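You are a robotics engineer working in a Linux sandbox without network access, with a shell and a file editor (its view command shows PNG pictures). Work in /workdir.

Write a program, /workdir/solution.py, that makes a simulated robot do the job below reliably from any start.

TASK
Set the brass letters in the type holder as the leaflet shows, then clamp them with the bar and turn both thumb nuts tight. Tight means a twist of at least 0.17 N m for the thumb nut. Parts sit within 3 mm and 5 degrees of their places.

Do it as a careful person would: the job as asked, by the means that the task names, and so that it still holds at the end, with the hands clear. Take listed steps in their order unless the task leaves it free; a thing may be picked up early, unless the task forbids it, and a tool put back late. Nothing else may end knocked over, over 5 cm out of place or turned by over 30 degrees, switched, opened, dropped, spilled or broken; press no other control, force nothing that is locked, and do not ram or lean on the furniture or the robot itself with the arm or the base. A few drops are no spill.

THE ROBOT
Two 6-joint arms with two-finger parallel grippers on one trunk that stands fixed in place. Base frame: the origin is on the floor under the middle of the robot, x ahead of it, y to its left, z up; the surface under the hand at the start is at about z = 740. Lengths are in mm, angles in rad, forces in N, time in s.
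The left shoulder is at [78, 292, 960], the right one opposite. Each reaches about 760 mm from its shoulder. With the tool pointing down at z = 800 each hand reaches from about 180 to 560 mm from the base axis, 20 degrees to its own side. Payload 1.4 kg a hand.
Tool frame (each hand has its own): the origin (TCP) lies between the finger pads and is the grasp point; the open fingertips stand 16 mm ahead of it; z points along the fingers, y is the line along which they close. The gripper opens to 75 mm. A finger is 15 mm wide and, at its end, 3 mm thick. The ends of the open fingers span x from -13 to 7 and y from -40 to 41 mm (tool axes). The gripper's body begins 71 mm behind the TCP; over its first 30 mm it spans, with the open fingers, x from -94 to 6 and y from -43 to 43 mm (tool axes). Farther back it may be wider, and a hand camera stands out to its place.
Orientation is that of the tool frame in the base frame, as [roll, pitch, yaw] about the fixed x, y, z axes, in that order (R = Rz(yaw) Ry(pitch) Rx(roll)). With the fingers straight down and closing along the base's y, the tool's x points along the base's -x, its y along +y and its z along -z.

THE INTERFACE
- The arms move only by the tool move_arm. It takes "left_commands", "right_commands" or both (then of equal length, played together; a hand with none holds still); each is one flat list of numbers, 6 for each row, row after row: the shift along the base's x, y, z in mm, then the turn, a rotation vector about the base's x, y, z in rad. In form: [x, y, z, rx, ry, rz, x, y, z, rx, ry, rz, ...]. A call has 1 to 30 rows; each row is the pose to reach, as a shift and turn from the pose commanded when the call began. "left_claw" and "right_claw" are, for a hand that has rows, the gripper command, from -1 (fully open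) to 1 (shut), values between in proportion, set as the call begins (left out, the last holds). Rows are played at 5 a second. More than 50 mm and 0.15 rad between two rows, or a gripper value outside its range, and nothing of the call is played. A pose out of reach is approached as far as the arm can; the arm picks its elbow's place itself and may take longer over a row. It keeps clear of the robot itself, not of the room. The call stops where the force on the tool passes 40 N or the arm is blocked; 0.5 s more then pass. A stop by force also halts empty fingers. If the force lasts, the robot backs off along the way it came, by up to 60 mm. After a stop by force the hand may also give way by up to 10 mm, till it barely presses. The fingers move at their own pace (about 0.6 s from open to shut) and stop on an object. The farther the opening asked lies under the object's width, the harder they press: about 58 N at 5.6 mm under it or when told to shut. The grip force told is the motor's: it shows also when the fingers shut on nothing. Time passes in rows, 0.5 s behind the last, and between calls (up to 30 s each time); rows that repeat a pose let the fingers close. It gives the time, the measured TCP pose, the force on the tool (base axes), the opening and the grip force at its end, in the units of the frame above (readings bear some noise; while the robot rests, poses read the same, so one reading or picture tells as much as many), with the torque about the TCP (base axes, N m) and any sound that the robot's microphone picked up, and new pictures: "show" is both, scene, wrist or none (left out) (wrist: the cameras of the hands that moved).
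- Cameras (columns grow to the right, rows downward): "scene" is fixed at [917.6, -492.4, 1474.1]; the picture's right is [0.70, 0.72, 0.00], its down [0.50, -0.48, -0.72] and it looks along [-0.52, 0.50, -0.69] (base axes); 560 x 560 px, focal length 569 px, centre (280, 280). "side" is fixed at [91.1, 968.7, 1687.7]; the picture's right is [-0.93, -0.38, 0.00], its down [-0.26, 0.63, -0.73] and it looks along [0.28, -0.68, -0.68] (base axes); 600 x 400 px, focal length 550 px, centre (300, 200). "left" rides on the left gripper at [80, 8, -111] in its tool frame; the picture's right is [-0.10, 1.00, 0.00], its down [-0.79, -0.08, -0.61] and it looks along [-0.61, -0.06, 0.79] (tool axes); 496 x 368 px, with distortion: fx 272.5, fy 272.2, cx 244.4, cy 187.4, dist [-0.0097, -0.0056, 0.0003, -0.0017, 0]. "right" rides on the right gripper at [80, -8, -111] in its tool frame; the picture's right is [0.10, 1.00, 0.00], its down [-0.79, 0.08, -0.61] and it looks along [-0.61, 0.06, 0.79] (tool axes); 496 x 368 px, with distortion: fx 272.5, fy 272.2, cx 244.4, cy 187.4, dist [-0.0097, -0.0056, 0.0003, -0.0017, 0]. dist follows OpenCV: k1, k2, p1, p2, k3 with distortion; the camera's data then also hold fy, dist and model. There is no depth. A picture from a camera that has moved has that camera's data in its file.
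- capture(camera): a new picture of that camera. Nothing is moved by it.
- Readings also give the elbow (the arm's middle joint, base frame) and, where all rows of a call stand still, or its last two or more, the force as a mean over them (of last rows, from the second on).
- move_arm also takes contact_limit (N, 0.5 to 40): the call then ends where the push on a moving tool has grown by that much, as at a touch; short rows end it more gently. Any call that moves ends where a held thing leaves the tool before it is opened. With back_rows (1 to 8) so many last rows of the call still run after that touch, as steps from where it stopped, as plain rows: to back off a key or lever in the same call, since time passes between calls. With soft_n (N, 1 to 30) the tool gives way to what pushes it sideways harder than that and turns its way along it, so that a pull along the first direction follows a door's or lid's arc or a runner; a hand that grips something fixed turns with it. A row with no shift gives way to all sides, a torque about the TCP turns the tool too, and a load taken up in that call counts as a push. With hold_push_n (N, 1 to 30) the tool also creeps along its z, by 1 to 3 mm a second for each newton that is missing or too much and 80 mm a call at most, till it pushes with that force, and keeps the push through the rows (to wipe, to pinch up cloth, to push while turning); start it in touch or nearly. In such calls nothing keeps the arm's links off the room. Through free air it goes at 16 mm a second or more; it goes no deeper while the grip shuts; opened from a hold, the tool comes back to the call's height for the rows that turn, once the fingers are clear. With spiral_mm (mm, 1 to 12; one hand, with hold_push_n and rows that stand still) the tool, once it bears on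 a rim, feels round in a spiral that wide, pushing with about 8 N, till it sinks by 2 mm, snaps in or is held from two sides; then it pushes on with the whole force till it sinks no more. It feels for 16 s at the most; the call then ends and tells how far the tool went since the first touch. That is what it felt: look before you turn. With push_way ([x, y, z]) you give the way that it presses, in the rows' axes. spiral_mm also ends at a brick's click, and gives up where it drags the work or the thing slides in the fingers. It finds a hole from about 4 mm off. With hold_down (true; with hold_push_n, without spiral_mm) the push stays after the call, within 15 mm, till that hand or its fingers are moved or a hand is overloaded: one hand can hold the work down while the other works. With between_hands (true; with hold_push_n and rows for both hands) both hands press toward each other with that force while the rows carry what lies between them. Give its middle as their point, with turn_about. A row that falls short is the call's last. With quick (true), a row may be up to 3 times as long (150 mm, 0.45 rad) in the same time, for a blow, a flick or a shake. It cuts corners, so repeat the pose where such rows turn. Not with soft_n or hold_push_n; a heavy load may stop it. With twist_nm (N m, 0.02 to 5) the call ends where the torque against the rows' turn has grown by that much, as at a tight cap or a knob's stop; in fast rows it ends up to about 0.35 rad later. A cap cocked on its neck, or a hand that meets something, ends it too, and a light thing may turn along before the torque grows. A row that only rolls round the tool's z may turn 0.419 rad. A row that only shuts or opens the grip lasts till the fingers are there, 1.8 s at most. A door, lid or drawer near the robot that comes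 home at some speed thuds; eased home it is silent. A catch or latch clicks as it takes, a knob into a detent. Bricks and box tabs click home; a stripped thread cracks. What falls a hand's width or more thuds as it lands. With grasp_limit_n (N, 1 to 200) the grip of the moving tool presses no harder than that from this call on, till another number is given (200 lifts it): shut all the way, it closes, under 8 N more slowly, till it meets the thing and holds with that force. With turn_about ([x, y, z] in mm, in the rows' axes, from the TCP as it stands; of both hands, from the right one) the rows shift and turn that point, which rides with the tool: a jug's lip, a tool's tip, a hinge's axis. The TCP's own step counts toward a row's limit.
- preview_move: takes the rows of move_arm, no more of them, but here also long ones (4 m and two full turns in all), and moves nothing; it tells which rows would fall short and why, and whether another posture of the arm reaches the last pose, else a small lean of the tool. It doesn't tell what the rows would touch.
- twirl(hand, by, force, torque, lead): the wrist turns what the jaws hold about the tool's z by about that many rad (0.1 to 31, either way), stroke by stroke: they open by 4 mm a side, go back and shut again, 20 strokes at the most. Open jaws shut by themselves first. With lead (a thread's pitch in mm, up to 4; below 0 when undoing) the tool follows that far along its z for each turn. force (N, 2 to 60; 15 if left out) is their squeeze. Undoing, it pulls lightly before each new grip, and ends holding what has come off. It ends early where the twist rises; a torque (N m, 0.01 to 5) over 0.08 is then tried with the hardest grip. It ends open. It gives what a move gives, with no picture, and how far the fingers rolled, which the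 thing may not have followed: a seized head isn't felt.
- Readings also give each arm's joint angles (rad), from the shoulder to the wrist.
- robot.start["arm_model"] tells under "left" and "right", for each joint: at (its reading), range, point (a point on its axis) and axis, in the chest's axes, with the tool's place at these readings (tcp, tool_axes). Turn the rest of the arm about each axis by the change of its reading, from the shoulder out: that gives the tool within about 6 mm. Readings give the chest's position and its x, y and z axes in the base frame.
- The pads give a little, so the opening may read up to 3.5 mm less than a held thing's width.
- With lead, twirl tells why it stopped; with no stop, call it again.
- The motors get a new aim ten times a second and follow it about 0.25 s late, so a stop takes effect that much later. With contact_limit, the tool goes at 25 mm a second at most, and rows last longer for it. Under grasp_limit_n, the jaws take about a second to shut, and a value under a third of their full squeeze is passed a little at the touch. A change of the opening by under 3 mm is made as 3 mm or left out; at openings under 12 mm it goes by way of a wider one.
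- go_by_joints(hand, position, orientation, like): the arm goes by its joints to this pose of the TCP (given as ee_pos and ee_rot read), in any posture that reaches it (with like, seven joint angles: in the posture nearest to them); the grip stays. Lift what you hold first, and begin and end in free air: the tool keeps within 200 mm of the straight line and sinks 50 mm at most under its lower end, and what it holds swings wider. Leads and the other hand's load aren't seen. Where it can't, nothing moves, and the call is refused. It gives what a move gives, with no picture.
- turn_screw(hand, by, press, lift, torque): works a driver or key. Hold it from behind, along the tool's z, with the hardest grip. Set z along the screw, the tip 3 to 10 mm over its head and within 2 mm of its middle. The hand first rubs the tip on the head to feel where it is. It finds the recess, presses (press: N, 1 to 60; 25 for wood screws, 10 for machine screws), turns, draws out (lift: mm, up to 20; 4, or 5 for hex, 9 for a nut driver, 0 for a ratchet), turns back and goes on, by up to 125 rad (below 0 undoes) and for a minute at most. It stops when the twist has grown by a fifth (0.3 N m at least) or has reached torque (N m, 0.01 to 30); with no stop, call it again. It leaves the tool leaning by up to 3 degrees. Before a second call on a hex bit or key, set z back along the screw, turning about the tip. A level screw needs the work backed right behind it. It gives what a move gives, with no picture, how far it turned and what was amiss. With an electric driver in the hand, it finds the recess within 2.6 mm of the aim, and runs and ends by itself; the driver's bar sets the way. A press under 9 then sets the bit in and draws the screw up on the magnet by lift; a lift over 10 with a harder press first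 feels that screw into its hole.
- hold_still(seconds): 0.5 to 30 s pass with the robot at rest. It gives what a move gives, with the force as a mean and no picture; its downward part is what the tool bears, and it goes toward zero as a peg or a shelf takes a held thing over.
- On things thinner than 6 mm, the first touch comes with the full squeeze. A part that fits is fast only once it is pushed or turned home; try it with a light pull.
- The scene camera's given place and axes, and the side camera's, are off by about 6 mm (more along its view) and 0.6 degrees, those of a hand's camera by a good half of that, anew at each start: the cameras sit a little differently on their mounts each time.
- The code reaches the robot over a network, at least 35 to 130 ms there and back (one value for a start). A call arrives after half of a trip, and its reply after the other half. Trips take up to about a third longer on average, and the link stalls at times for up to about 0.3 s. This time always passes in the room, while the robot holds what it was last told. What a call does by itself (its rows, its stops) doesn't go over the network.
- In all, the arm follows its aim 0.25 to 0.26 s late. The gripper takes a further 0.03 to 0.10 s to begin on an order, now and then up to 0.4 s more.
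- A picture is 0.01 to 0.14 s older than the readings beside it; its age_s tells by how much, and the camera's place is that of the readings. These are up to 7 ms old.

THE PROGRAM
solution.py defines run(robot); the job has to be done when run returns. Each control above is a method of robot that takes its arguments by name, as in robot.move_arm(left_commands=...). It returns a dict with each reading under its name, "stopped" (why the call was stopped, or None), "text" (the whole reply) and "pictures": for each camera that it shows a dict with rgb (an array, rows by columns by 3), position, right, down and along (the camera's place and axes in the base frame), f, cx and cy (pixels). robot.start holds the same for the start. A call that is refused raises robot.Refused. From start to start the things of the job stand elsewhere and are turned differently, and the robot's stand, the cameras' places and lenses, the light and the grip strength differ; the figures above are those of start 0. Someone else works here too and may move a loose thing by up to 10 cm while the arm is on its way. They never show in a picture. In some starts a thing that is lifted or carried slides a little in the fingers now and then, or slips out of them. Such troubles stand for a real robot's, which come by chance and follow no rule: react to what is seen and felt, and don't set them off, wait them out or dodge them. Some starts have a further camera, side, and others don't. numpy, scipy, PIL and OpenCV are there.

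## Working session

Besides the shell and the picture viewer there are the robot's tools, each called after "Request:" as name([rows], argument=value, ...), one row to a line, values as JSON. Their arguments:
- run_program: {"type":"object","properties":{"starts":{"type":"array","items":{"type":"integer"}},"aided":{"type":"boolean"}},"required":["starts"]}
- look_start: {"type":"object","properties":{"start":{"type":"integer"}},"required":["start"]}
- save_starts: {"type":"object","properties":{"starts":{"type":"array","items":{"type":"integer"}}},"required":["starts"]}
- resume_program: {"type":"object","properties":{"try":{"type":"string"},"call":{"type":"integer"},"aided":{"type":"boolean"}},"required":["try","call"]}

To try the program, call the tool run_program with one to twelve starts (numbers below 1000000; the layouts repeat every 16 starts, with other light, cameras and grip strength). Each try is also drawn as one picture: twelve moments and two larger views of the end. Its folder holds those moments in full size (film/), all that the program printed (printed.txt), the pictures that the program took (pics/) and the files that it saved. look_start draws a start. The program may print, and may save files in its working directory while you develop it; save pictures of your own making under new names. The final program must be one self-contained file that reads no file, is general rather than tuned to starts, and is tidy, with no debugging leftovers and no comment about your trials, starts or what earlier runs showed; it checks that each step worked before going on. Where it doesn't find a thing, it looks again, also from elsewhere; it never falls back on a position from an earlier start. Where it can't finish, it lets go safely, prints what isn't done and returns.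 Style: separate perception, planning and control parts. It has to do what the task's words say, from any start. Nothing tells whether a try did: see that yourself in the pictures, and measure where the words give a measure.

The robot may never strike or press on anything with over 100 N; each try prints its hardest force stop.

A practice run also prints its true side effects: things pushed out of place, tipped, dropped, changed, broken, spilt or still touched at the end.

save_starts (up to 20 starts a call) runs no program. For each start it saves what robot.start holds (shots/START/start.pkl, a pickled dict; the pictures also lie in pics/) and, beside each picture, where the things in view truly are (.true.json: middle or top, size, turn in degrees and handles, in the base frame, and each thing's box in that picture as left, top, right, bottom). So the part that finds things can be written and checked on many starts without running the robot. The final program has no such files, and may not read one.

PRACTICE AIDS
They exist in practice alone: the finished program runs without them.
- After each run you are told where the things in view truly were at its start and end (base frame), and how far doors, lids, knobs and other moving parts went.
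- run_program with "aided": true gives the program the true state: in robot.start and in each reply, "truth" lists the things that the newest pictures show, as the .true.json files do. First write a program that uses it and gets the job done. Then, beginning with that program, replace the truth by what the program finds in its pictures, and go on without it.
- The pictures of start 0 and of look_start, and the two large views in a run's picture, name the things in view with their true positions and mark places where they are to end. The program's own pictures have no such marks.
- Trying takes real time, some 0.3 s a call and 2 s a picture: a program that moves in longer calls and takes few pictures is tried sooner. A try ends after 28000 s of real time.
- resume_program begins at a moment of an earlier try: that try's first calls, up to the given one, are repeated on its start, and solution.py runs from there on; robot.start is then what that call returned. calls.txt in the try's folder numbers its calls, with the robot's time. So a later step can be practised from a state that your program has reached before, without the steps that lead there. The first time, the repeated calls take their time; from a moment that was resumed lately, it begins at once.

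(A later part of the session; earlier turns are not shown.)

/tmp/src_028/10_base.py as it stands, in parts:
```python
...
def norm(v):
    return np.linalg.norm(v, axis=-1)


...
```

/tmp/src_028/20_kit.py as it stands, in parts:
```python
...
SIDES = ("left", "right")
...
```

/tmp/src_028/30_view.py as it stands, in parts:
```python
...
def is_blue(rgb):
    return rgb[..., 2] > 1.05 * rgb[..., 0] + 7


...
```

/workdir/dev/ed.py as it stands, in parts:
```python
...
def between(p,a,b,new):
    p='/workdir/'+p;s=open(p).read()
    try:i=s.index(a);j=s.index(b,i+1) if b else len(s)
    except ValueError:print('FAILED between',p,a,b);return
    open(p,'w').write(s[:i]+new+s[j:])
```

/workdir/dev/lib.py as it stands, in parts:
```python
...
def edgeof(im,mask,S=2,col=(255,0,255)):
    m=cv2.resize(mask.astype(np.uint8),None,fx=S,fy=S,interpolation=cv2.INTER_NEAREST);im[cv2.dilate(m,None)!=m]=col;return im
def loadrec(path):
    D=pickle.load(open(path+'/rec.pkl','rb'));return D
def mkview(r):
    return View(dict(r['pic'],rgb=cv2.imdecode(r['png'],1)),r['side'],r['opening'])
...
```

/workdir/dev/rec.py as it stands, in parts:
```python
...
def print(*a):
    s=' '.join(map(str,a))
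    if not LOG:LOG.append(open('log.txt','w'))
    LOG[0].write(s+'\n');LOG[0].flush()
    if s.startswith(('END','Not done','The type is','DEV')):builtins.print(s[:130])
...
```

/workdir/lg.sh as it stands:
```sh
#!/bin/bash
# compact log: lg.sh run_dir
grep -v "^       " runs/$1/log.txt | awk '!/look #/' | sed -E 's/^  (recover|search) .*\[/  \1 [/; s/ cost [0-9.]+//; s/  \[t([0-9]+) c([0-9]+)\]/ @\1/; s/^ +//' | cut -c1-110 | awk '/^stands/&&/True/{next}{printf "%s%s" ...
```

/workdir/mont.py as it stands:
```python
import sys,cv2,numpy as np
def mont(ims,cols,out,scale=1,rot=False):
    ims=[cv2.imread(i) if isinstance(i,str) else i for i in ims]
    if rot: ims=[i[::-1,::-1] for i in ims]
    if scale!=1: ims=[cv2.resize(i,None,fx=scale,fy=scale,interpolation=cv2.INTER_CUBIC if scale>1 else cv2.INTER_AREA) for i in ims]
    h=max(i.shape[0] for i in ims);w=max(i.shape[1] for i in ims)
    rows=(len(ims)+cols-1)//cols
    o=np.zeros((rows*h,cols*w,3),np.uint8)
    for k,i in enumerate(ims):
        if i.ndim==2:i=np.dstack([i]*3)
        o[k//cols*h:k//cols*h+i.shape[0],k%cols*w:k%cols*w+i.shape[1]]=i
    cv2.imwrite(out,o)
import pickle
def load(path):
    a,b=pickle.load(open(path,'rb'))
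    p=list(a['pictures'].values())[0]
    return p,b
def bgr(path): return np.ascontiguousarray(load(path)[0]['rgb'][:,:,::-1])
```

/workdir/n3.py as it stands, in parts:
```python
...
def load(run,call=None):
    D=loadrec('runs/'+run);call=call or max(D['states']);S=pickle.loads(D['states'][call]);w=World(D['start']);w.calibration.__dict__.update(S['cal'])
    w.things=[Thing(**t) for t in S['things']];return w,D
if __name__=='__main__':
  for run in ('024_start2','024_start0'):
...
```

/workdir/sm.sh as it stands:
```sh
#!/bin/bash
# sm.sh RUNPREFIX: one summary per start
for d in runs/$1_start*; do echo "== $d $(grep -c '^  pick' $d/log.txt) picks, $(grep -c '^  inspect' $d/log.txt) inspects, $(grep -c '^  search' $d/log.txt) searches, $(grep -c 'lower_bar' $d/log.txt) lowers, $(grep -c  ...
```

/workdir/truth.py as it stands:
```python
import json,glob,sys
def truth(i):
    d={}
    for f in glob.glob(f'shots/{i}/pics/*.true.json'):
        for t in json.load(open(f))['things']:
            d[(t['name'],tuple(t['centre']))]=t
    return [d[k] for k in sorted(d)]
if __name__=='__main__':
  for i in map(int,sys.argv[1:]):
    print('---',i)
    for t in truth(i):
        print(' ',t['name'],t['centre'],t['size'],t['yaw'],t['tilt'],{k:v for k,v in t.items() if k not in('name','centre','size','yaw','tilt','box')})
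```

```bash
cd /workdir; ./sm.sh 029; head -30 runs/029_start24/log.txt | cut -c1-200
```

```text
== runs/029_start16 17 picks, 21 inspects, 56 searches, 0 lowers, 0 touches, 0 make_room; END t1486 call 783 mishaps 1 row
      1 Trying again: the L is not as it was.
      1 Not done: setting LIER of ATELIER; laying the bar; tightening the right nut; tightening the left nut.
== runs/029_start17 36 picks, 19 inspects, 4 searches, 0 lowers, 7 touches, 1 make_room; END t2188 call 1119 mishaps 11 r
      6 Trying again: the left arm finds no way there.
      2 Trying again: the left arm stopped: stopped in row 5 (left hand): the held thing left the tool; the commanded 
      2      STOPPED stopped in row 5 (left hand): the held thing left the tool; the commanded pose is now the measure
      1 Trying again: the right arm stopped: stopped in row 19 (right hand): the held thing left the tool; the command
      1 Trying again: the left hand did not get hold of the I.
      1 Trying again: the A is not as it was.
      1      STOPPED stopped in row 19 (right hand): the held thing left the tool; the commanded pose is now the measu
== runs/029_start18 33 picks, 15 inspects, 0 searches, 1 lowers, 16 touches, 0 make_room; END t2492 call 1206 mishaps 7 ro
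      1 Trying again: the right arm stopped: stopped in row 6 (right hand): the held thing left the tool; the commande
      1 Trying again: the right arm stopped: stopped in row 5 (right hand): the held thing left the tool; the commande
      1 Trying again: the right arm stopped: stopped in row 26 (right hand): the held thing left the tool; the command
      1 Trying again: the right arm stopped: stopped in row 16 (right hand): the held thing left the tool; the command
      1 Trying again: the nut is not between the fingers.
      1 Trying again: the R is not as it was.
      1 Trying again: the I is not as it was.
      1      STOPPED stopped in row 6 (right hand): the held thing left the tool; the commanded pose is now the measur
== runs/029_start19 17 picks, 9 inspects, 0 searches, 0 lowers, 0 touches, 0 make_room; END t1160 call 647 mishaps 61 ro
     41 Trying again: the right arm stopped: out of reach.
     18 Trying again: there is no place to put the L down.
      1 Trying again: the right arm stopped: stopped in row 5 (right hand): the held thing left the tool; the commande
      1 Trying again: the left arm stopped: stopped in row 5 (left hand): the held thing left the tool; the commanded 
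      1 Not done: setting LIER of ATELIER; laying the bar; tightening the right nut; tightening the left nut.
      1      STOPPED stopped in row 5 (right hand): the held thing left the tool; the commanded pose is now the measur
      1      STOPPED stopped in row 5 (left hand): the held thing left the tool; the commanded pose is now the measure
      1      SOUND ['heard: thud']
== runs/029_start21 41 picks, 45 inspects, 0 searches, 0 lowers, 17 touches, 0 make_room; END t2856 call 1421 mishaps 16 r
      6 Trying again: the left hand did not get hold of the I.
      4 Trying again: the right hand did not get hold of the lump.
      2 Trying again: the right hand did not get hold of the I.
      1 Trying again: the right arm stopped: stopped in row 6 (right hand): the held thing left the tool; the commande
      1 Trying again: the right arm stopped: stopped in row 4 (right hand): the held thing left the tool; the commande
      1 Trying again: the I is not as it was.
      1 Trying again: the E does not go into its slot.
      1      STOPPED stopped in row 6 (right hand): the held thing left the tool; the commanded pose is now the measur
== runs/029_start22 33 picks, 10 inspects, 35 searches, 0 lowers, 8 touches, 0 make_room; END t2391 call 1239 mishaps 6 ro
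      2 Trying again: the left arm stopped: stopped in row 5 (left hand): the held thing left the tool; the commanded 
      2 Trying again: the I is not as it was.
      2      STOPPED stopped in row 5 (left hand): the held thing left the tool; the commanded pose is now the measure
      1 Trying again: the nut is not as it was.
      1 Trying again: the A is not as it was.
== runs/029_start23 24 picks, 14 inspects, 0 searches, 1 lowers, 7 touches, 0 make_room; END t1884 call 955 mishaps 0 row
== runs/029_start24 0 picks, 1 inspects, 0 searches, 0 lowers, 0 touches, 0 make_room; END t3511 call 2446 mishaps 23 r
     23 Trying again: the right tray was not found.
      1 DEV LIMIT
  inspect V?(541,281,750 t96)  [t129 c88]
Trying again: the right tray was not found.
  recover A!(457,110,763) L!(430,49,763) L!(493,82,763) E!(504,145,763) F(541,76,763) E(648,122,763) E(647,198,763) A(542,281,750 t96) O!(435,241,763) I!(477,242,763) P!(408,135,763) R!(350,67,755)  [
survey done t173 [ 531.7 -150.5    0.   505.6  139.4    0.     0.     0.     0. ]
A!(457,110,763) L!(430,49,763) L!(493,82,763) E!(504,145,763) F(541,76,763) E(648,122,763) E(647,198,763) A(542,281,750 t96) O!(435,241,763) I!(477,242,763) P!(408,135,763) R!(350,67,755)
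Trying again: the right tray was not found.
  recover A!(457,109,763) L!(430,48,763) L!(493,81,763) E!(504,144,763) F(541,75,763) E(648,122,763) E(647,198,763) A(542,281,750 t96) O!(434,240,763) I!(477,242,763) P!(408,135,763) R!(351,66,755)  [
Trying again: the right tray was not found.
  recover A!(457,109,763) L!(430,48,763) L!(493,81,763) E!(504,144,763) F(541,75,763) E(648,122,763) E(647,198,763) A(542,281,750 t96) O!(434,240,763) I!(477,242,763) P!(408,134,763) R!(351,66,755)  [
Trying again: the right tray was not found.
  recover A!(457,109,763) L!(430,48,763) L!(493,81,763) E!(504,144,763) F(541,75,763) E(648,122,763) E(647,198,763) A(542,281,750 t96) O!(434,240,763) I!(477,242,763) P!(408,134,763) R!(351,66,755)  [
Trying again: the right tray was not found.
  recover A!(457,109,763) L!(430,48,763) L!(493,81,763) E!(503,144,763) F(541,75,763) E(648,122,763) E(647,198,763) A(542,281,750 t96) O!(434,240,763) I!(476,242,763) P!(408,134,763) R!(351,66,755)  [
Trying again: the right tray was not found.
  recover A!(457,109,763) L!(430,48,763) L!(493,81,763) E!(504,144,763) F(541,75,763) E(648,121,763) E(647,198,763) A(542,281,750 t96) O!(434,240,763) I!(477,242,763) P!(408,134,763) R!(351,66,755)  [
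Trying again: the right tray was not found.
  recover A!(457,109,763) L!(430,48,763) L!(493,81,763) E!(503,144,763) F(541,75,763) E(648,122,763) E(647,198,763) A(542,281,750 t96) O!(434,240,763) I!(476,242,763) P!(408,134,763) R!(351,66,755)  [
Trying again: the right tray was not found.
  recover A!(457,109,763) L!(430,48,763) L!(493,81,763) E!(504,144,763) F(541,75,763) E(648,122,763) E(647,198,763) A(542,281,750 t96) O!(434,240,763) I!(476,242,763) P!(408,134,763) R!(351,66,755)  [
Trying again: the right tray was not found.
  recover A!(457,109,763) L!(430,48,763) L!(493,81,763) E!(503,144,763) F(541,75,763) E(648,122,763) E(647,198,763) A(542,281,750 t96) O!(434,240,763) I!(476,242,763) P!(408,134,763) R!(351,66,755)  [
Trying again: the right tray was not found.
  recover A!(457,109,763) L!(430,48,763) L!(493,81,763) E!(504,144,763) F(541,75,763) E(648,122,763) E(647,198,763) A(542,281,750 t96) O!(434,240,763) I!(476,242,763) P!(408,134,763) R!(351,66,755)  [
Trying again: the right tray was not found.
  recover A!(457,109,763) L!(430,48,763) L!(493,81,763) E!(504,144,763) F(541,75,763) E(648,122,763) E(647,198,763) A(542,281,750 t96) O!(434,240,763) I!(476,242,763) P!(408,134,763) R!(351,66,755)  [
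Trying again: the right tray was not found.
  recover A!(457,109,763) L!(430,48,763) L!(493,81,763) E!(503,144,763) F(541,75,763) E(648,122,763) E(647,198,763) A(542,281,750 t96) O!(434,240,763) I!(476,242,763) P!(408,134,763) R!(351,66,755)  [
Trying again: the right tray was not found.
  recover A!(457,109,763) L!(430,48,763) L!(493,81,763) E!(504,144,763) F(541,75,763) E(648,122,763) E(647,198,763) A(542,281,750 t96) O!(434,240,763) I!(476,242,763) P!(408,134,763) R!(351,66,755)  [
Trying again: the right tray was not found.
```

```bash
cd /workdir && cat vw.py; grep -n "def find_patch" -A32 src/30_view.py; grep -n "def is_blue" -A6 src/30_view.py; python - <<'E'
from dev.lib import *
D=loadrec('runs/029_start24')
print([(i,r['side'][0],int(r['t'])) for i,r in enumerate(D['rec'][:34])])
E
```

```text
exec(open('dev/lib.py').read())
# vw.py run n[,n..] [cols] [scale] : pictures with known things drawn
run=sys.argv[1];ns=list(map(int,sys.argv[2].split(',')));cols=int(sys.argv[3]) if len(sys.argv)>3 else 3;S=float(sys.argv[4]) if len(sys.argv)>4 else 1
R,w=replay('runs/'+run);ims=[]
for n in ns:
    r=R[n];v=recview(w,r);raw=cv2.imdecode(r['png'],1)[:,:,::-1];im=np.ascontiguousarray(cv2.resize(raw,None,fx=2,fy=2,interpolation=cv2.INTER_CUBIC))
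    for t in w.things:
        if t.kind!='bar':dots(im,v.project(carry(t.pose,SHAPES[t.kind].points[::2])),2,(0,255,0) if t.read else (0,0,255))
    if r['held']:dots(im,v.project(carry(v.tool@r['held'][1],SHAPES[r['held'][0]].points[::2])),2,(255,255,0))
    im=im[130:690,200:800] if S>=1 else im
    im=cv2.resize(np.ascontiguousarray(im),None,fx=S*.78,fy=S*.78,interpolation=cv2.INTER_AREA);cv2.putText(im,'#%d %s n%d'%(n,r['side'][0],r['n']),(2,14),0,.5,(0,255,0));ims.append(im)
while len(ims)%cols:ims.append(0*ims[0])
cv2.imwrite('/tmp/a.png',np.vstack([np.hstack(ims[i:i+cols]) for i in range(0,len(ims),cols)]))
135:def find_patch(views, is_colour, half, z, cell, near=None, yaws=range(-24, 25, 2)):
136-    """Best place for a coloured rectangle on a level plane: x, y, yaw, and the share of it seen."""
137-    xs, ys = np.arange(60, 860, cell), np.arange(-800, 800, cell)
138-    points = grid(xs, ys, [z]).reshape(len(xs), len(ys), 3)
139-    votes, count = np.zeros((2, len(xs), len(ys)), np.float32)
140-    for view in views:
141-        pixels = view.project(points)
142-        seen = view.shows(pixels)
143-        votes += seen * (1.4 * is_colour(view.sample(view.rgb, pixels)) - 0.4)
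144-        count += seen
145-    votes /= np.maximum(count, 1)
146-    if near is not None:
147-        votes[~near(points)] = 0
148-    span = np.arange(-(int(norm(half) / cell) + 6), int(norm(half) / cell) + 7) * cell
149-    best = (0, 0, 0, -1)
150-    for yaw in np.multiply(yaws, DEG):
151-        local = abs(grid(span, span, [0]) @ spin(Z, yaw)[:3, :3])[:, :2].reshape(len(span), len(span), 2)
152-        inside, band = (local < half).all(-1), (local < np.add(half, 4 * cell)).all(-1)
153-        kernel = (inside / inside.sum() - 0.5 * (band & ~inside) / max(inside.sum(), (band & ~inside).sum()))
154-        score = cv2.filter2D(votes, -1, kernel.astype(np.float32), borderType=cv2.BORDER_CONSTANT)
155-        i, j = np.unravel_index(np.argmax(score), score.shape)
156-        best = max(best, (xs[i], ys[j], yaw, score[i, j]), key=lambda entry: entry[3])
157-    return np.array(best[:3]), best[3]
158-
159-
160-def find_stripe(view):
161-    """The pixels of both ends of the holder's red stripe, and whether all of it shows; None if it is not there."""
162-    place, share = find_patch([view], is_red, np.array([3.1, STRIPE[2]]), TABLE + RAIL, 2.0)
163-    if share < 0.4:
164-        return None
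165-    frame = pose((*place[:2], TABLE + RAIL), place[2] * Z)
166-    pixels = np.argwhere(is_red(view.rgb) & (view.hidden == 0))[:, ::-1]
167-    local = carry(inv(frame), view.on_level(pixels, TABLE + RAIL))
11:def is_blue(rgb):
12-    return rgb[..., 2] > 1.05 * rgb[..., 0] + 7
13-
14-
15-def is_red(rgb):
16-    return rgb[..., 0] - rgb[..., 1] > 3 * abs(rgb[..., 1] - rgb[..., 2]) + 0.15 * rgb[..., 0] + 8
17-
[(0, 'r', 18), (1, 'r', 22), (2, 'r', 28), (3, 'r', 34), (4, 'r', 38), (5, 'r', 42), (6, 'r', 48), (7, 'r', 53), (8, 'r', 57), (9, 'r', 60), (10, 'r', 63), (11, 'r', 68), (12, 'r', 72), (13, 'l', 83), (14, 'l', 86), (15, 'l', 90), (16, 'l', 94), (17, 'l', 98), (18, 'l', 102), (19, 'l', 106), (20, 'l', 110), (21, 'l', 110), (22, 'l', 114), (23, 'l', 118), (24, 'l', 121), (25, 'l', 123), (26, 'l', 126), (27, 'l', 129), (28, 'l', 143), (29, 'r', 153), (30, 'r', 156), (31, 'r', 159), (32, 'r', 162), (33, 'r', 167)]
```

```bash
cd /workdir && python - <<'E'
from dev.lib import *
D=loadrec('runs/029_start24');R=D['rec']
ims=[]
for n in (0,6,29,30,31,32):
    raw=cv2.imdecode(R[n]['png'],1);v=mkview(R[n]);im=np.ascontiguousarray(raw[:,:,::-1]);edgeof(im,is_blue(v.rgb),1);cv2.putText(im,'#%d n%s'%(n,R[n].get('n')),(2,14),0,.5,(0,255,0));ims.append(im)
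cv2.imwrite('/tmp/a.png',np.vstack([np.hstack(ims[:3]),np.hstack(ims[3:])]))
E
sed -n 1,134p src/30_view.py
```

```text
# ======================================================================================
# Perception: pictures, edges, and where the hands and the fixtures truly are
# ======================================================================================


def camera_pose(picture):
    axes = np.array([picture["right"], picture["down"], picture["along"]]).T
    return pose(picture["position"], Rotation.from_matrix(axes).as_rotvec())


def is_blue(rgb):
    return rgb[..., 2] > 1.05 * rgb[..., 0] + 7


def is_red(rgb):
    return rgb[..., 0] - rgb[..., 1] > 3 * abs(rgb[..., 1] - rgb[..., 2]) + 0.15 * rgb[..., 0] + 8


def brassiness(rgb):
    """About 1 on brass, 0 on grey, felt and wood."""
    red, green, blue = np.moveaxis(rgb, -1, 0)
    yellow = (green - blue - 0.85 * np.maximum(red - green, 0)) / (np.minimum(green, 170) + 22)
    return np.clip((yellow - 0.045) / 0.1, 0, 1) * (red > 0.9 * green)


class View:
    """One picture of a hand's camera. `camera` and `tool` are set by the calibration."""

    def __init__(self, picture, side, opening):
        self.side, self.opening = side, opening
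        self.focal = np.array([picture["f"], picture.get("fy", picture["f"])])
        self.centre = np.array([picture["cx"], picture["cy"]]) - 0.5
        self.dist = picture.get("dist", np.zeros(5))
        rgb = cv2.GaussianBlur(np.asarray(picture["rgb"], np.float32), (0, 0), 0.6)
        some = rgb[::4, ::4].reshape(-1, 3) + 1
        grey = some[(some.min(1) > 60) & (some.max(1) < np.minimum(1.35 * some.min(1), 250))]
        cast = np.median(grey / grey.mean(1, keepdims=True), 0) if len(grey) > 200 else np.ones(3)
        self.rgb = (rgb / cast).astype(np.float32)
        self.shine = self.rgb[..., 0] + self.rgb[..., 1] - 0.6 * self.rgb[..., 2]
        self.size = np.array(rgb.shape[1::-1])
        glare = self.glare = np.minimum(rgb[..., 0], rgb[..., 1]) > 246
        self.rgb[glare, 2] = np.minimum(self.rgb[glare, 2], 0.8 * self.rgb[glare, 1])
        self.rgb[glare, 0] = self.rgb[glare, 1]
        self.brass = brassiness(self.rgb)
        self.camera = self.tool = np.eye(4)
        self.hidden = np.zeros(rgb.shape[:2], np.uint8)

    @property
    def eye(self):
        return self.camera[:3, 3]

    def _distort(self, flat):
        x, y = flat[..., 0], flat[..., 1]
        k1, k2, p1, p2 = self.dist[:4]
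        r = x * x + y * y
        radial = 1 + k1 * r + k2 * r * r
        return np.stack([x * radial + 2 * p1 * x * y + p2 * (r + 2 * x * x),
                         y * radial + 2 * p2 * x * y + p1 * (r + 2 * y * y)], -1)

    def project(self, points):
        local = (points - self.eye) @ self.camera[:3, :3]
        flat = np.clip(local[..., :2] / np.maximum(local[..., 2:], 1e-3), -2, 2)
        return self._distort(flat) * self.focal + self.centre

    def slope(self, points):
        """How the pixels of points move with the points."""
        local = (points - self.eye) @ self.camera[:3, :3]
        depth = np.maximum(local[..., 2:], 1.0)
        axes = self.camera[:3, :3].T
        return (axes[:2] - (local[..., :2] / depth)[..., None] * axes[2]) * (self.focal / depth)[..., None]

    def on_level(self, pixels, z):
        """Where the rays through pixels meet a level plane."""
        seen = flat = (np.asarray(pixels, float) - self.centre) / self.focal
        for _ in range(2):
            flat = flat + seen - self._distort(flat)
        rays = np.concatenate([flat, np.ones_like(flat[..., :1])], -1) @ self.camera[:3, :3].T
        return self.eye + rays * ((z - self.eye[2]) / np.minimum(rays[..., 2], -1e-3))[..., None]

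    def sample(self, image, pixels):
        where = pixels.reshape(-1, 2).astype(np.float32)
        count = len(where)
        where = np.resize(where, (count // 512 + 1, 512, 2))
        values = cv2.remap(image, where, None, cv2.INTER_LINEAR, borderMode=cv2.BORDER_REPLICATE)
        return values.reshape(-1, *image.shape[2:])[:count].reshape(pixels.shape[:-1] + image.shape[2:])

    def shows(self, pixels, hidden=None):
        """Whether pixels lie in the picture and are not hidden."""
        inside = ((pixels > 2) & (pixels < self.size - 3)).all(-1)
        spot = np.clip(np.round(pixels).astype(int), 0, self.size - 1)
        return inside & ((self.hidden if hidden is None else hidden)[spot[..., 1], spot[..., 0]] == 0)

    def paint(self, solids, grow=0):
        """The pixels covered by convex solids, each given by its corners."""
        mask = np.zeros_like(self.hidden)
        for corners in solids:
            if ((corners - self.eye) @ self.camera[:3, 2]).min() > 5:
                cv2.fillConvexPoly(mask, cv2.convexHull((self.project(corners) * 8).astype(np.int32)), 1, shift=3)
        return cv2.dilate(mask, np.ones((2 * grow + 1,) * 2, np.uint8)) if grow else mask

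    def trace(self, outline, reach, hidden=None):
        """Search across each point of an outline for its edge: which were found, where, and the normals."""
        pixels, slope = self.project(outline.points), self.slope(outline.points)
        along = (slope @ outline.along[..., None])[..., 0]
        normal = unit(along[:, ::-1] * (1, -1))
        normal *= np.sign(np.einsum("ni,nij,nj->n", normal, slope, outline.outward))[:, None]
        steps = np.arange(-np.ceil(reach) - 2, np.ceil(reach) + 2.1, 0.5)
        spots = pixels[:, None] + steps[:, None] * normal[:, None]
        colours, kind = self.sample(self.rgb, spots), outline.kind[:, None]
        change = (colours[:, 2:] - colours[:, :-2])[:, 3:-3]
        rise = np.where(kind < BRASS, np.einsum("nsc,nc->ns", change, EDGE_COLOURS[outline.kind % BRASS]), norm(change))
        inner, outer = colours[:, :-8], colours[:, 8:]
        fits = np.select([kind == BLUE, kind == RED, kind == BRASS],
                         [is_blue(inner) & ~is_blue(outer), is_red(colours[:, 1:-7]),
                          brassiness(inner) > brassiness(outer) + 0.3], True)
        fits = fits[:, 1:-1] & (rise[:, 1:-1] >= np.maximum(np.maximum(rise[:, 2:], rise[:, :-2]), 3))
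        rows = np.arange(len(rise))
        best = np.argmax(rise[:, 1:-1] * fits * (1 - 0.3 * (steps[5:-5] / reach) ** 2), 1)
        before, peak, after = (rise[rows, best + k] for k in range(3))
        offset = steps[5:-5][best] + 0.25 * (before - after) / np.minimum(before - 2 * peak + after, -1e-6)
        good = fits[rows, best]
        found = pixels + (good * offset)[:, None] * normal
        return good & self.shows(pixels, hidden) & self.shows(found, hidden), found, normal

    def misfit(self, points, found, normal):
        """Distances (pixels) of points from their edges, and how these change with the points."""
        return ((self.project(points) - found) * normal).sum(-1), (normal[:, None] @ self.slope(points))[:, 0]


def trust(residual, scale):
    """Weights that shut out what fits badly."""
    return 1 / (1 + (residual / scale) ** 2) ** 2
```

View /tmp/a.png

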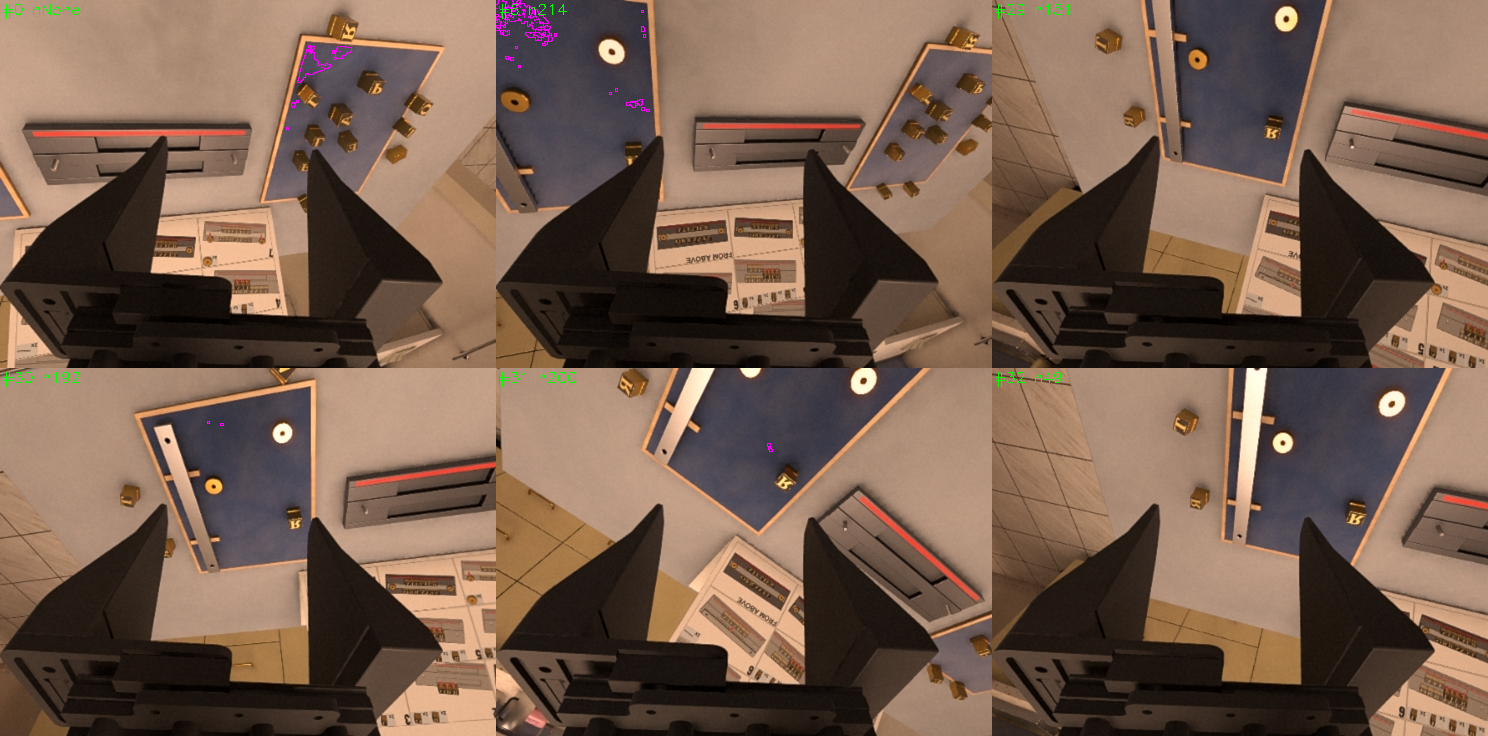

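Request:
save_starts(starts=[100,101,102,103,104,105,106,107,108,109,110,111,112,113,114,115,116,117,118,119])

```text
shots/100: start.pkl, pics/000_scene.true.json, pics/000_right.true.json, pics/000_left.true.json, pics/000_side.true.json
shots/101: start.pkl, pics/000_scene.true.json, pics/000_right.true.json, pics/000_left.true.json, pics/000_side.true.json
shots/102: start.pkl, pics/000_scene.true.json, pics/000_right.true.json, pics/000_left.true.json, pics/000_side.true.json
shots/103: start.pkl, pics/000_scene.true.json, pics/000_right.true.json, pics/000_left.true.json, pics/000_side.true.json
shots/104: start.pkl, pics/000_scene.true.json, pics/000_right.true.json, pics/000_left.true.json, pics/000_side.true.json
shots/105: start.pkl, pics/000_scene.true.json, pics/000_right.true.json, pics/000_left.true.json, pics/000_side.true.json
shots/106: start.pkl, pics/000_scene.true.json, pics/000_right.true.json, pics/000_left.true.json, pics/000_side.true.json
shots/107: start.pkl, pics/000_scene.true.json, pics/000_right.true.json, pics/000_left.true.json, pics/000_side.true.json
shots/108: start.pkl, pics/000_scene.true.json, pics/000_right.true.json, pics/000_left.true.json, pics/000_side.true.json
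shots/109: start.pkl, pics/000_scene.true.json, pics/000_right.true.json, pics/000_left.true.json, pics/000_side.true.json
shots/110: start.pkl, pics/000_scene.true.json, pics/000_right.true.json, pics/000_left.true.json, pics/000_side.true.json
shots/111: start.pkl, pics/000_scene.true.json, pics/000_right.true.json, pics/000_left.true.json, pics/000_side.true.json
shots/112: start.pkl, pics/000_scene.true.json, pics/000_right.true.json, pics/000_left.true.json, pics/000_side.true.json
shots/113: start.pkl, pics/000_scene.true.json, pics/000_right.true.json, pics/000_left.true.json, pics/000_side.true.json
shots/114: start.pkl, pics/000_scene.true.json, pics/000_right.true.json, pics/000_left.true.json, pics/000_side.true.json
shots/115: start.pkl, pics/000_scene.true.json, pics/000_right.true.json, pics/000_left.true.json, pics/000_side.true.json
shots/116: start.pkl, pics/000_scene.true.json, pics/000_right.true.json, pics/000_left.true.json, pics/000_side.true.json
shots/117: start.pkl, pics/000_scene.true.json, pics/000_right.true.json, pics/000_left.true.json, pics/000_side.true.json
shots/118: start.pkl, pics/000_scene.true.json, pics/000_right.true.json, pics/000_left.true.json, pics/000_side.true.json
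shots/119: start.pkl, pics/000_scene.true.json, pics/000_right.true.json, pics/000_left.true.json, pics/000_side.true.json
```

Request:
save_starts(starts=[120,121,122,123,124,125,126,127,128,129,130,131,132,133,134,135,136,137,138,139])

```text
shots/120: start.pkl, pics/000_scene.true.json, pics/000_right.true.json, pics/000_left.true.json, pics/000_side.true.json
shots/121: start.pkl, pics/000_scene.true.json, pics/000_right.true.json, pics/000_left.true.json, pics/000_side.true.json
shots/122: start.pkl, pics/000_scene.true.json, pics/000_right.true.json, pics/000_left.true.json, pics/000_side.true.json
shots/123: start.pkl, pics/000_scene.true.json, pics/000_right.true.json, pics/000_left.true.json, pics/000_side.true.json
shots/124: start.pkl, pics/000_scene.true.json, pics/000_right.true.json, pics/000_left.true.json, pics/000_side.true.json
shots/125: start.pkl, pics/000_scene.true.json, pics/000_right.true.json, pics/000_left.true.json, pics/000_side.true.json
shots/126: start.pkl, pics/000_scene.true.json, pics/000_right.true.json, pics/000_left.true.json, pics/000_side.true.json
shots/127: start.pkl, pics/000_scene.true.json, pics/000_right.true.json, pics/000_left.true.json, pics/000_side.true.json
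shots/128: start.pkl, pics/000_scene.true.json, pics/000_right.true.json, pics/000_left.true.json, pics/000_side.true.json
shots/129: start.pkl, pics/000_scene.true.json, pics/000_right.true.json, pics/000_left.true.json, pics/000_side.true.json
shots/130: start.pkl, pics/000_scene.true.json, pics/000_right.true.json, pics/000_left.true.json, pics/000_side.true.json
shots/131: start.pkl, pics/000_scene.true.json, pics/000_right.true.json, pics/000_left.true.json, pics/000_side.true.json
shots/132: start.pkl, pics/000_scene.true.json, pics/000_right.true.json, pics/000_left.true.json, pics/000_side.true.json
shots/133: start.pkl, pics/000_scene.true.json, pics/000_right.true.json, pics/000_left.true.json, pics/000_side.true.json
shots/134: start.pkl, pics/000_scene.true.json, pics/000_right.true.json, pics/000_left.true.json, pics/000_side.true.json
shots/135: start.pkl, pics/000_scene.true.json, pics/000_right.true.json, pics/000_left.true.json, pics/000_side.true.json
start 136: the simulator could not run this start; take another
start 137: the simulator could not run this start; take another
start 138: the simulator could not run this start; take another
start 139: the simulator could not run this start; take another
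```

Request:
save_starts(starts=[140,141,142,143,144,145,146,147,148,149,150,151,152,153,154,155,156,157,158,159])

```text
shots/140: start.pkl, pics/000_scene.true.json, pics/000_right.true.json, pics/000_left.true.json, pics/000_side.true.json
shots/141: start.pkl, pics/000_scene.true.json, pics/000_right.true.json, pics/000_left.true.json, pics/000_side.true.json
shots/142: start.pkl, pics/000_scene.true.json, pics/000_right.true.json, pics/000_left.true.json, pics/000_side.true.json
shots/143: start.pkl, pics/000_scene.true.json, pics/000_right.true.json, pics/000_left.true.json, pics/000_side.true.json
shots/144: start.pkl, pics/000_scene.true.json, pics/000_right.true.json, pics/000_left.true.json, pics/000_side.true.json
shots/145: start.pkl, pics/000_scene.true.json, pics/000_right.true.json, pics/000_left.true.json, pics/000_side.true.json
shots/146: start.pkl, pics/000_scene.true.json, pics/000_right.true.json, pics/000_left.true.json, pics/000_side.true.json
shots/147: start.pkl, pics/000_scene.true.json, pics/000_right.true.json, pics/000_left.true.json, pics/000_side.true.json
shots/148: start.pkl, pics/000_scene.true.json, pics/000_right.true.json, pics/000_left.true.json, pics/000_side.true.json
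shots/149: start.pkl, pics/000_scene.true.json, pics/000_right.true.json, pics/000_left.true.json, pics/000_side.true.json
shots/150: start.pkl, pics/000_scene.true.json, pics/000_right.true.json, pics/000_left.true.json, pics/000_side.true.json
shots/151: start.pkl, pics/000_scene.true.json, pics/000_right.true.json, pics/000_left.true.json, pics/000_side.true.json
shots/152: start.pkl, pics/000_scene.true.json, pics/000_right.true.json, pics/000_left.true.json, pics/000_side.true.json
shots/153: start.pkl, pics/000_scene.true.json, pics/000_right.true.json, pics/000_left.true.json, pics/000_side.true.json
shots/154: start.pkl, pics/000_scene.true.json, pics/000_right.true.json, pics/000_left.true.json, pics/000_side.true.json
shots/155: start.pkl, pics/000_scene.true.json, pics/000_right.true.json, pics/000_left.true.json, pics/000_side.true.json
shots/156: start.pkl, pics/000_scene.true.json, pics/000_right.true.json, pics/000_left.true.json, pics/000_side.true.json
shots/157: start.pkl, pics/000_scene.true.json, pics/000_right.true.json, pics/000_left.true.json, pics/000_side.true.json
shots/158: start.pkl, pics/000_scene.true.json, pics/000_right.true.json, pics/000_left.true.json, pics/000_side.true.json
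shots/159: start.pkl, pics/000_scene.true.json, pics/000_right.true.json, pics/000_left.true.json, pics/000_side.true.json
```

```bash
cd /workdir && du -sh shots; df -h . | tail -1; cat > c1.py <<'E'
from dev.lib import *
import os
def mode(rgb):
    some=cv2.GaussianBlur(rgb.astype(np.float32),(0,0),1.2)[::4,::4].reshape(-1,3)+1
    some=some[(some.max(1)>70)&(some.max(1)<250)]
    c=np.log(some[:,[0,2]]/some[:,1:2])
    H,xe,ye=np.histogram2d(c[:,0],c[:,1],bins=60,range=[[-.6,.6],[-.6,.6]]);H=cv2.GaussianBlur(H,(0,0),1.0)
    i,j=np.unravel_index(H.argmax(),H.shape);m=np.array([xe[i]+.01,ye[j]+.01]);near=norm(c-m)<.06
    return np.median(c[near],0),np.median(some[near,1]),near.mean()
if __name__=='__main__':
  out=[];ims={}
  for d in sorted(glob.glob('shots/*/start.pkl'),key=lambda p:int(p.split('/')[1])):
    S=pickle.load(open(d,'rb'));n=int(d.split('/')[1])
    for s in SIDES:
        m,g,f=mode(S['pictures'][s]['rgb']);out.append((n,s=='right',*m,g,f));ims[n,s=='right']=S['pictures'][s]['rgb']
  out=np.array(out);print(len(out));w=out[:,2]-out[:,3]
  print('warm',np.exp(np.percentile(w,[0,2,10,25,50,75,90,98,100])));print('green',np.percentile(out[:,2]+out[:,3],[0,2,10,50,90,98,100]));print('level',np.percentile(out[:,4],[0,2,10,50,90,98,100]));print('share',np.percentile(out[:,5],[0,2,10,50,90]))
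  pick=[*np.argsort(w)[[0,1,-2,-1]],*np.argsort(out[:,4])[[0,1,-2,-1]],*np.argsort(out[:,2]+out[:,3])[[0,-1]],*np.argsort(out[:,5])[:2]]
  I=[]
  for k in pick:
    print(out[k]);im=cv2.resize(np.ascontiguousarray(ims[int(out[k,0]),bool(out[k,1])][:,:,::-1]),None,fx=.7,fy=.7,interpolation=cv2.INTER_AREA);cv2.putText(im,'%d %d'%tuple(out[k,:2]),(2,14),0,.5,(0,255,0));I.append(im)
  cv2.imwrite('/tmp/a.png',np.vstack([np.hstack(I[i:i+4]) for i in (0,4,8)]))
E
python c1.py
```

```text
288M	shots
/dev/vda        252G  6.5G   75G   8% /
144
warm [0.95 0.99 1.04 1.08 1.11 1.15 1.19 1.25 1.29]
green [-0.08 -0.05 -0.03  0.    0.04  0.05  0.07]
level [104.04 116.1  125.37 152.65 175.   193.83 202.68]
share [0.41 0.46 0.5  0.55 0.63]
[146.     1.    -0.04   0.01 154.02   0.45]
[147.     0.     0.01   0.03 137.79   0.53]
[116.     0.     0.1   -0.15 169.12   0.65]
[134.     0.     0.13  -0.13 152.81   0.54]
[118.     0.    -0.    -0.01 104.04   0.7 ]
[147.     1.     0.06  -0.01 113.27   0.51]
[141.     0.     0.03  -0.06 200.4    0.54]
[148.     0.     0.02  -0.02 202.68   0.58]
[131.     1.     0.03  -0.11 157.09   0.52]
[158.     0.     0.08  -0.01 157.5    0.58]
[  9.     0.     0.03  -0.02 143.66   0.41]
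[148.     1.     0.03  -0.01 149.78   0.42]
```

View /tmp/a.png

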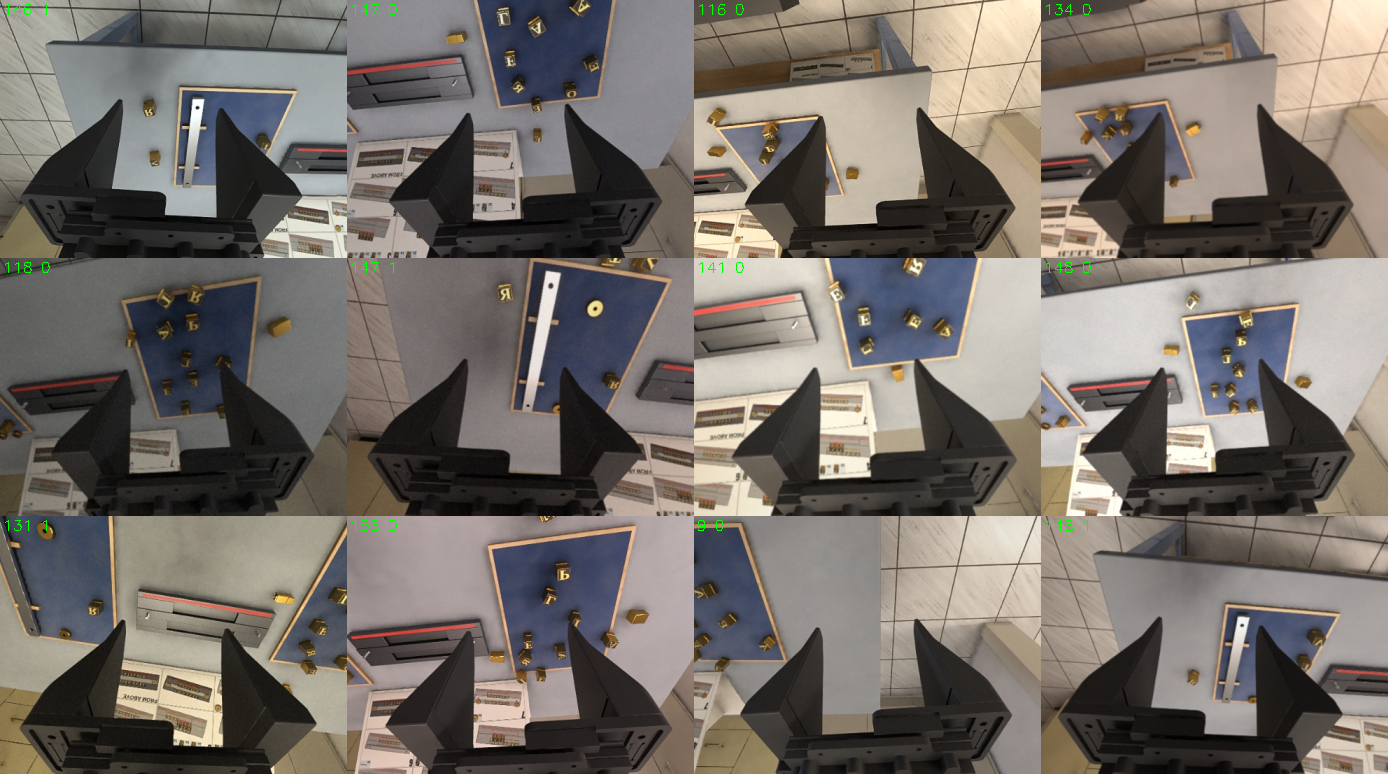

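```bash
cd /workdir && python - <<'E'
from c1 import *
for run in ('029_start24','029_start16','029_start22','028_start12','028_start20'):
    D=loadrec('runs/'+run);R=D['rec']
    for s in SIDES:
        m0=mode(D['start']['pictures'][s]['rgb'])
        rs=[r for r in R if r['side']==s];rs=rs[::max(1,len(rs)//12)]
        M=[mode(cv2.imdecode(r['png'],1)) for r in rs]
        print(run,s[0],'start %.2f/%d |'%(np.exp(m0[0][0]-m0[0][1]),m0[1]),' '.join('%.2f/%d'%(np.exp(m[0][0]-m[0][1]),m[1]) for m in M))
    del D,R
E
```

```text
029_start24 l start 1.29/147 | 1.15/151 1.16/136 1.16/143 1.15/164 1.16/145 1.17/124 1.15/140 1.17/113 1.15/159 1.16/137 1.15/148 1.15/162 1.30/176
029_start24 r start 1.44/151 | 1.45/149 1.45/152 1.44/154 1.44/149 1.44/147 1.47/113 1.46/135 1.45/141 1.45/134 1.45/141 1.44/147 1.44/151 1.44/148
029_start16 l start 1.10/172 | 1.12/143 1.10/160 1.08/162 1.11/157 1.13/126 1.11/149 1.11/145 1.13/146 1.11/136 1.09/150 1.11/139 1.10/161 1.12/156
029_start16 r start 1.04/137 | 1.02/170 1.02/152 1.01/172 1.03/149 1.02/174 1.02/163 1.02/151 1.02/170 1.04/166 1.03/153 1.03/161 1.03/145 1.05/166 1.04/148
029_start22 l start 1.20/134 | 1.21/121 1.20/149 1.21/138 1.20/144 1.21/149 1.19/156 1.21/134 1.21/139 1.21/122 1.22/122 1.21/142 1.24/136 1.20/123 1.21/133
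029_start22 r start 1.11/127 | 1.10/135 1.11/113 1.11/121 1.11/147 1.12/136 1.11/120 1.10/136 1.11/128 1.11/122 1.11/123 1.11/137 1.12/135 1.11/151
028_start12 l start 1.06/166 | 1.07/151 1.06/158 1.06/153 1.04/148 1.06/152 1.07/130 1.07/136 1.05/147 1.06/148 1.04/166 1.05/146 1.07/141 1.06/150
028_start12 r start 1.07/150 | 1.06/153 1.06/149 1.07/145 1.06/147 1.06/126 1.06/131 1.08/138 1.06/152 1.07/145 1.06/126 1.07/147 1.06/138 1.06/145 1.06/133
028_start20 l start 1.15/184 | 1.05/186 1.05/179 1.05/163 0.90/144 1.05/186 1.05/174 1.05/143 1.05/178 1.05/173 1.05/189 1.05/190 1.05/174 1.05/195
028_start20 r start 1.04/168 | 1.04/177 1.04/169 1.04/181 1.04/161 1.04/158 1.04/187 1.04/177 1.05/153 1.04/189 1.04/159 1.04/186 1.04/181 1.03/202 1.04/164
```

```bash
cd /workdir && cat > c2.py <<'E'
from dev.lib import *
def cast(rgb,known,passes):
    some=cv2.GaussianBlur(rgb.astype(np.float32),(0,0),.6)[::4,::4].reshape(-1,3)+1
    some=some[(some.min(1)>60)&(some.max(1)<250)]
    for w in passes:
        t=some/known;grey=some[t.max(1)<w*t.min(1)]
        if len(grey)>200:known=np.median(grey/grey.mean(1,keepdims=True),0)
    return np.r_[known,len(grey)]
for run in ('029_start24','029_start16','029_start22','028_start12','028_start20','029_start21'):
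    D=loadrec('runs/'+run);R=D['rec']
    for s in SIDES:
        I=[cv2.imdecode(r['png'],1) for r in R if r['side']==s][:150];o=''
        for k,p in ((np.ones(3),[1.35]),(np.array([1.1,1,.92]),[1.35,1.2])):
            C=np.array([cast(i,k,p) for i in I]);o+=' | %s n%d'%(np.percentile(C[:,0]/C[:,2],[0,3,50,97,100]),C[:,3].min())
        print(run,s[0],o)
    del D,R
E
python c2.py
```

```text
029_start24 l  | [1.15 1.15 1.16 1.18 1.19] n5263 | [1.16 1.16 1.17 1.26 1.27] n4787
029_start24 r  | [0.92 0.93 1.02 1.19 1.22] n237 | [1.44 1.44 1.45 1.5  1.5 ] n4531
029_start16 l  | [1.08 1.09 1.11 1.13 1.15] n4508 | [1.08 1.09 1.11 1.15 1.16] n2903
029_start16 r  | [1.01 1.02 1.03 1.06 1.06] n4796 | [1.01 1.02 1.03 1.06 1.06] n4420
029_start22 l  | [1.03 1.19 1.2  1.21 1.23] n4176 | [1.18 1.2  1.21 1.25 1.3 ] n3280
029_start22 r  | [1.1  1.1  1.11 1.12 1.13] n4530 | [1.1  1.1  1.11 1.13 1.14] n4173
028_start12 l  | [0.91 1.04 1.06 1.08 1.11] n3540 | [1.03 1.04 1.07 1.09 1.13] n2353
028_start12 r  | [1.04 1.06 1.07 1.09 1.11] n4115 | [1.06 1.06 1.07 1.1  1.12] n3795
028_start20 l  | [0.97 1.04 1.05 1.1  1.12] n5150 | [1.04 1.05 1.05 1.11 1.15] n3931
028_start20 r  | [1.03 1.04 1.04 1.1  1.11] n4795 | [1.03 1.04 1.04 1.1  1.11] n4149
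029_start21 l  | [0.93 1.1  1.13 1.14 1.17] n4436 | [1.11 1.11 1.13 1.16 1.21] n3034
029_start21 r  | [1.15 1.15 1.16 1.17 1.19] n4903 | [1.15 1.15 1.16 1.19 1.22] n4297
```

```bash
cd /workdir && cat > /tmp/ed2.py <<'E'
from dev.ed import *
between('src/30_view.py','''        some = rgb[::4, ::4]''','''        self.shine =''','''        self.rgb = (rgb / colour_cast(rgb)).astype(np.float32)
        burnt = rgb[..., 0] > 246
        self.rgb[burnt, 0] = self.rgb[burnt, :2].max(-1)
''')
sub('src/30_view.py','''def is_blue(rgb):''','''def colour_cast(rgb):
    """The tint of the grey things in a picture; lamps tend to be warm."""
    some, cast = rgb[::4, ::4].reshape(-1, 3) + 1, np.array([1.1, 1.0, 0.92])
    some = some[(some.min(1) > 50) & (some.max(1) < 250)]
    for spread in (1.4, 1.2):
        grey = some[(some / cast).max(1) < spread * (some / cast).min(1)]
        cast = np.median(grey / grey.mean(1, keepdims=True), 0) if len(grey) > 200 else cast
    return cast


def is_blue(rgb):''')
E
PYTHONPATH=. python /tmp/ed2.py; ./lg.sh 029_start16 | tail -32 | cut -c1-250 | awk '!/^search/||c++<3'; grep "^  search" runs/029_start16/log.txt | sed -n '1p;$p' | cut -c1-400
```

```text
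search [t1247 c657]
search [t1253 c660]
search [t1256 c663]
Not done: setting LIER of ATELIER; laying the bar; tightening the right nut; tightening the left nut.
END t1486 call 783 mishaps 1 rows ['ORRAVEL', 'ATE'] F!(476,231,763) I(460,439,747 t90) I!(346,293,763) bar(45
  search F!(476,231,763) I(460,439,747 t90) I!(345,296,764 t10) L?(263,258,750 t96) T?(324,154,750 t96) bar(457,-367,760) nut(483,-301,753) R!(552,-215,763) nut(305,-228,750 t27)  [t693 c381]
  search F!(476,231,763) I(460,439,747 t90) I!(346,293,763) bar(457,-367,760) nut(483,-300,753) R!(553,-215,763) nut(304,-230,751 t32) I!(336,-101,756 t12) E!(360,0,755)  [t1476 c778]
```

```bash
cd /workdir && python - <<'E'
from dev.lib import *
D=loadrec('runs/029_start16');R=D['rec']
for p,nm in (((346,293),'P'),((336,-101),'L')):
    last=None
    for i,r in enumerate(R):
        t=[t for t in r['things'] if norm(t[1][:2,3]-p)<22]
        s=[(x[0],x[2],round(float(x[4]),2)) for x in t]
        if s!=last:print(nm,'after #%d'%(i-1),R[i-1]['side'][0],s)
        last=s
E
grep -n "def replay" -A14 dev/lib.py;grep -n "def recview" -A8 dev/lib.py; grep -n "inspect\|pick\|put" runs/029_start16/log.txt | tail -22 | cut -c1-100
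```

```text
P after #-1 l []
P after #21 l [('lump', False, 9.0)]
P after #24 r [('I', True, 1.09)]
P after #41 l [('I', True, 0.75)]
P after #49 l [('I', True, 0.87)]
P after #62 l [('I', True, 0.93)]
P after #68 l [('I', True, 1.02)]
P after #109 l [('I', True, 1.14)]
P after #114 l [('I', True, 1.1)]
P after #145 l [('I', True, 1.29)]
P after #148 l [('I', True, 1.15)]
P after #152 l [('I', True, 1.11)]
L after #-1 l []
L after #94 l [('T', False, 9.0)]
L after #95 l [('E', True, 0.94)]
L after #96 l []
L after #101 l [('L', False, 9.0)]
L after #102 l [('L', True, 0.94)]
L after #103 l [('I', True, 0.96)]
L after #104 l [('I', True, 1.0)]
L after #108 r [('I', True, 1.13)]
L after #131 r [('I', True, 1.02)]
L after #132 r [('I', True, 1.08)]
L after #146 r [('I', True, 1.13)]
46:def replay(run):
47-    D=loadrec(run);w=World(D['start']);w.calibration.__dict__.update({k:v for k,v in D['cal'].items() if k!='chains'});return D['rec'],w
48-def recview(w,r,things=True):
49-    v=mkview(r);w.calibration.foresee(v,r['q'],r['lash']);v.camera,v.tool,v.support=r['camera'],r['tool'],r['n']
50-    if things:w.things=[Thing(k,p,rd,g,done=dn) for k,p,rd,dn,g in r['things']]
51-    if r['held']:v.hidden|=v.paint(pieces_of(r['held'][0],v.tool@r['held'][1]),6)
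52-    return v
48:def recview(w,r,things=True):
49-    v=mkview(r);w.calibration.foresee(v,r['q'],r['lash']);v.camera,v.tool,v.support=r['camera'],r['tool'],r['n']
50-    if things:w.things=[Thing(k,p,rd,g,done=dn) for k,p,rd,dn,g in r['things']]
51-    if r['held']:v.hidden|=v.paint(pieces_of(r['held'][0],v.tool@r['held'][1]),6)
52-    return v
129:  inspect T?(615,271,750 t90)  [t680 c376]
143:  pick L?(263,258,750 t96) left w17 cost 3.6   [t727 c401]
145:  put [283.8  -9.4 751.8] tilt 96  [t751 c411]
148:  inspect L?(296,-2,750 t96)  [t768 c421]
150:  inspect L?(296,-1,750 t96)  [t786 c428]
152:  inspect L?(294,-1,750 t96)  [t793 c431]
154:  pick T?(324,154,750 t96) left w19 cost 2.5   [t800 c434]
157:  put [332.1 -97.5 742.8] tilt 15  [t833 c447]
160:  pick E(333,-97,755) left w18 cost 1.5 last  [t847 c456]
172:  pick L?(295,0,750 t96) left w17 cost 2.5   [t887 c478]
174:  put [332.1 -97.5 742.8] tilt 15  [t906 c486]
177:  pick L(334,-99,755) left w18 cost 1.3 last  [t921 c495]
214:  inspect lump?(608,276,753)  [t1084 c577]
216:  inspect V?(617,271,751 t90)  [t1088 c580]
218:  inspect L?(616,271,748 t90)  [t1094 c583]
220:  pick T?(616,271,750 t90) left w18 cost 3.1   [t1100 c586]
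222:  put [335.  134.8 749.5] tilt 90  [t1123 c595]
225:  inspect T?(336,120,750 t90)  [t1139 c605]
227:  inspect T?(336,118,750 t90)  [t1149 c609]
229:  inspect T?(335,120,750 t90)  [t1159 c613]
231:  pick T?(336,118,750 t90) right w18 cost 1.6 last  [t1169 c617]
233:  put [355.  -0. 740.] tilt 0  [t1196 c629]
```

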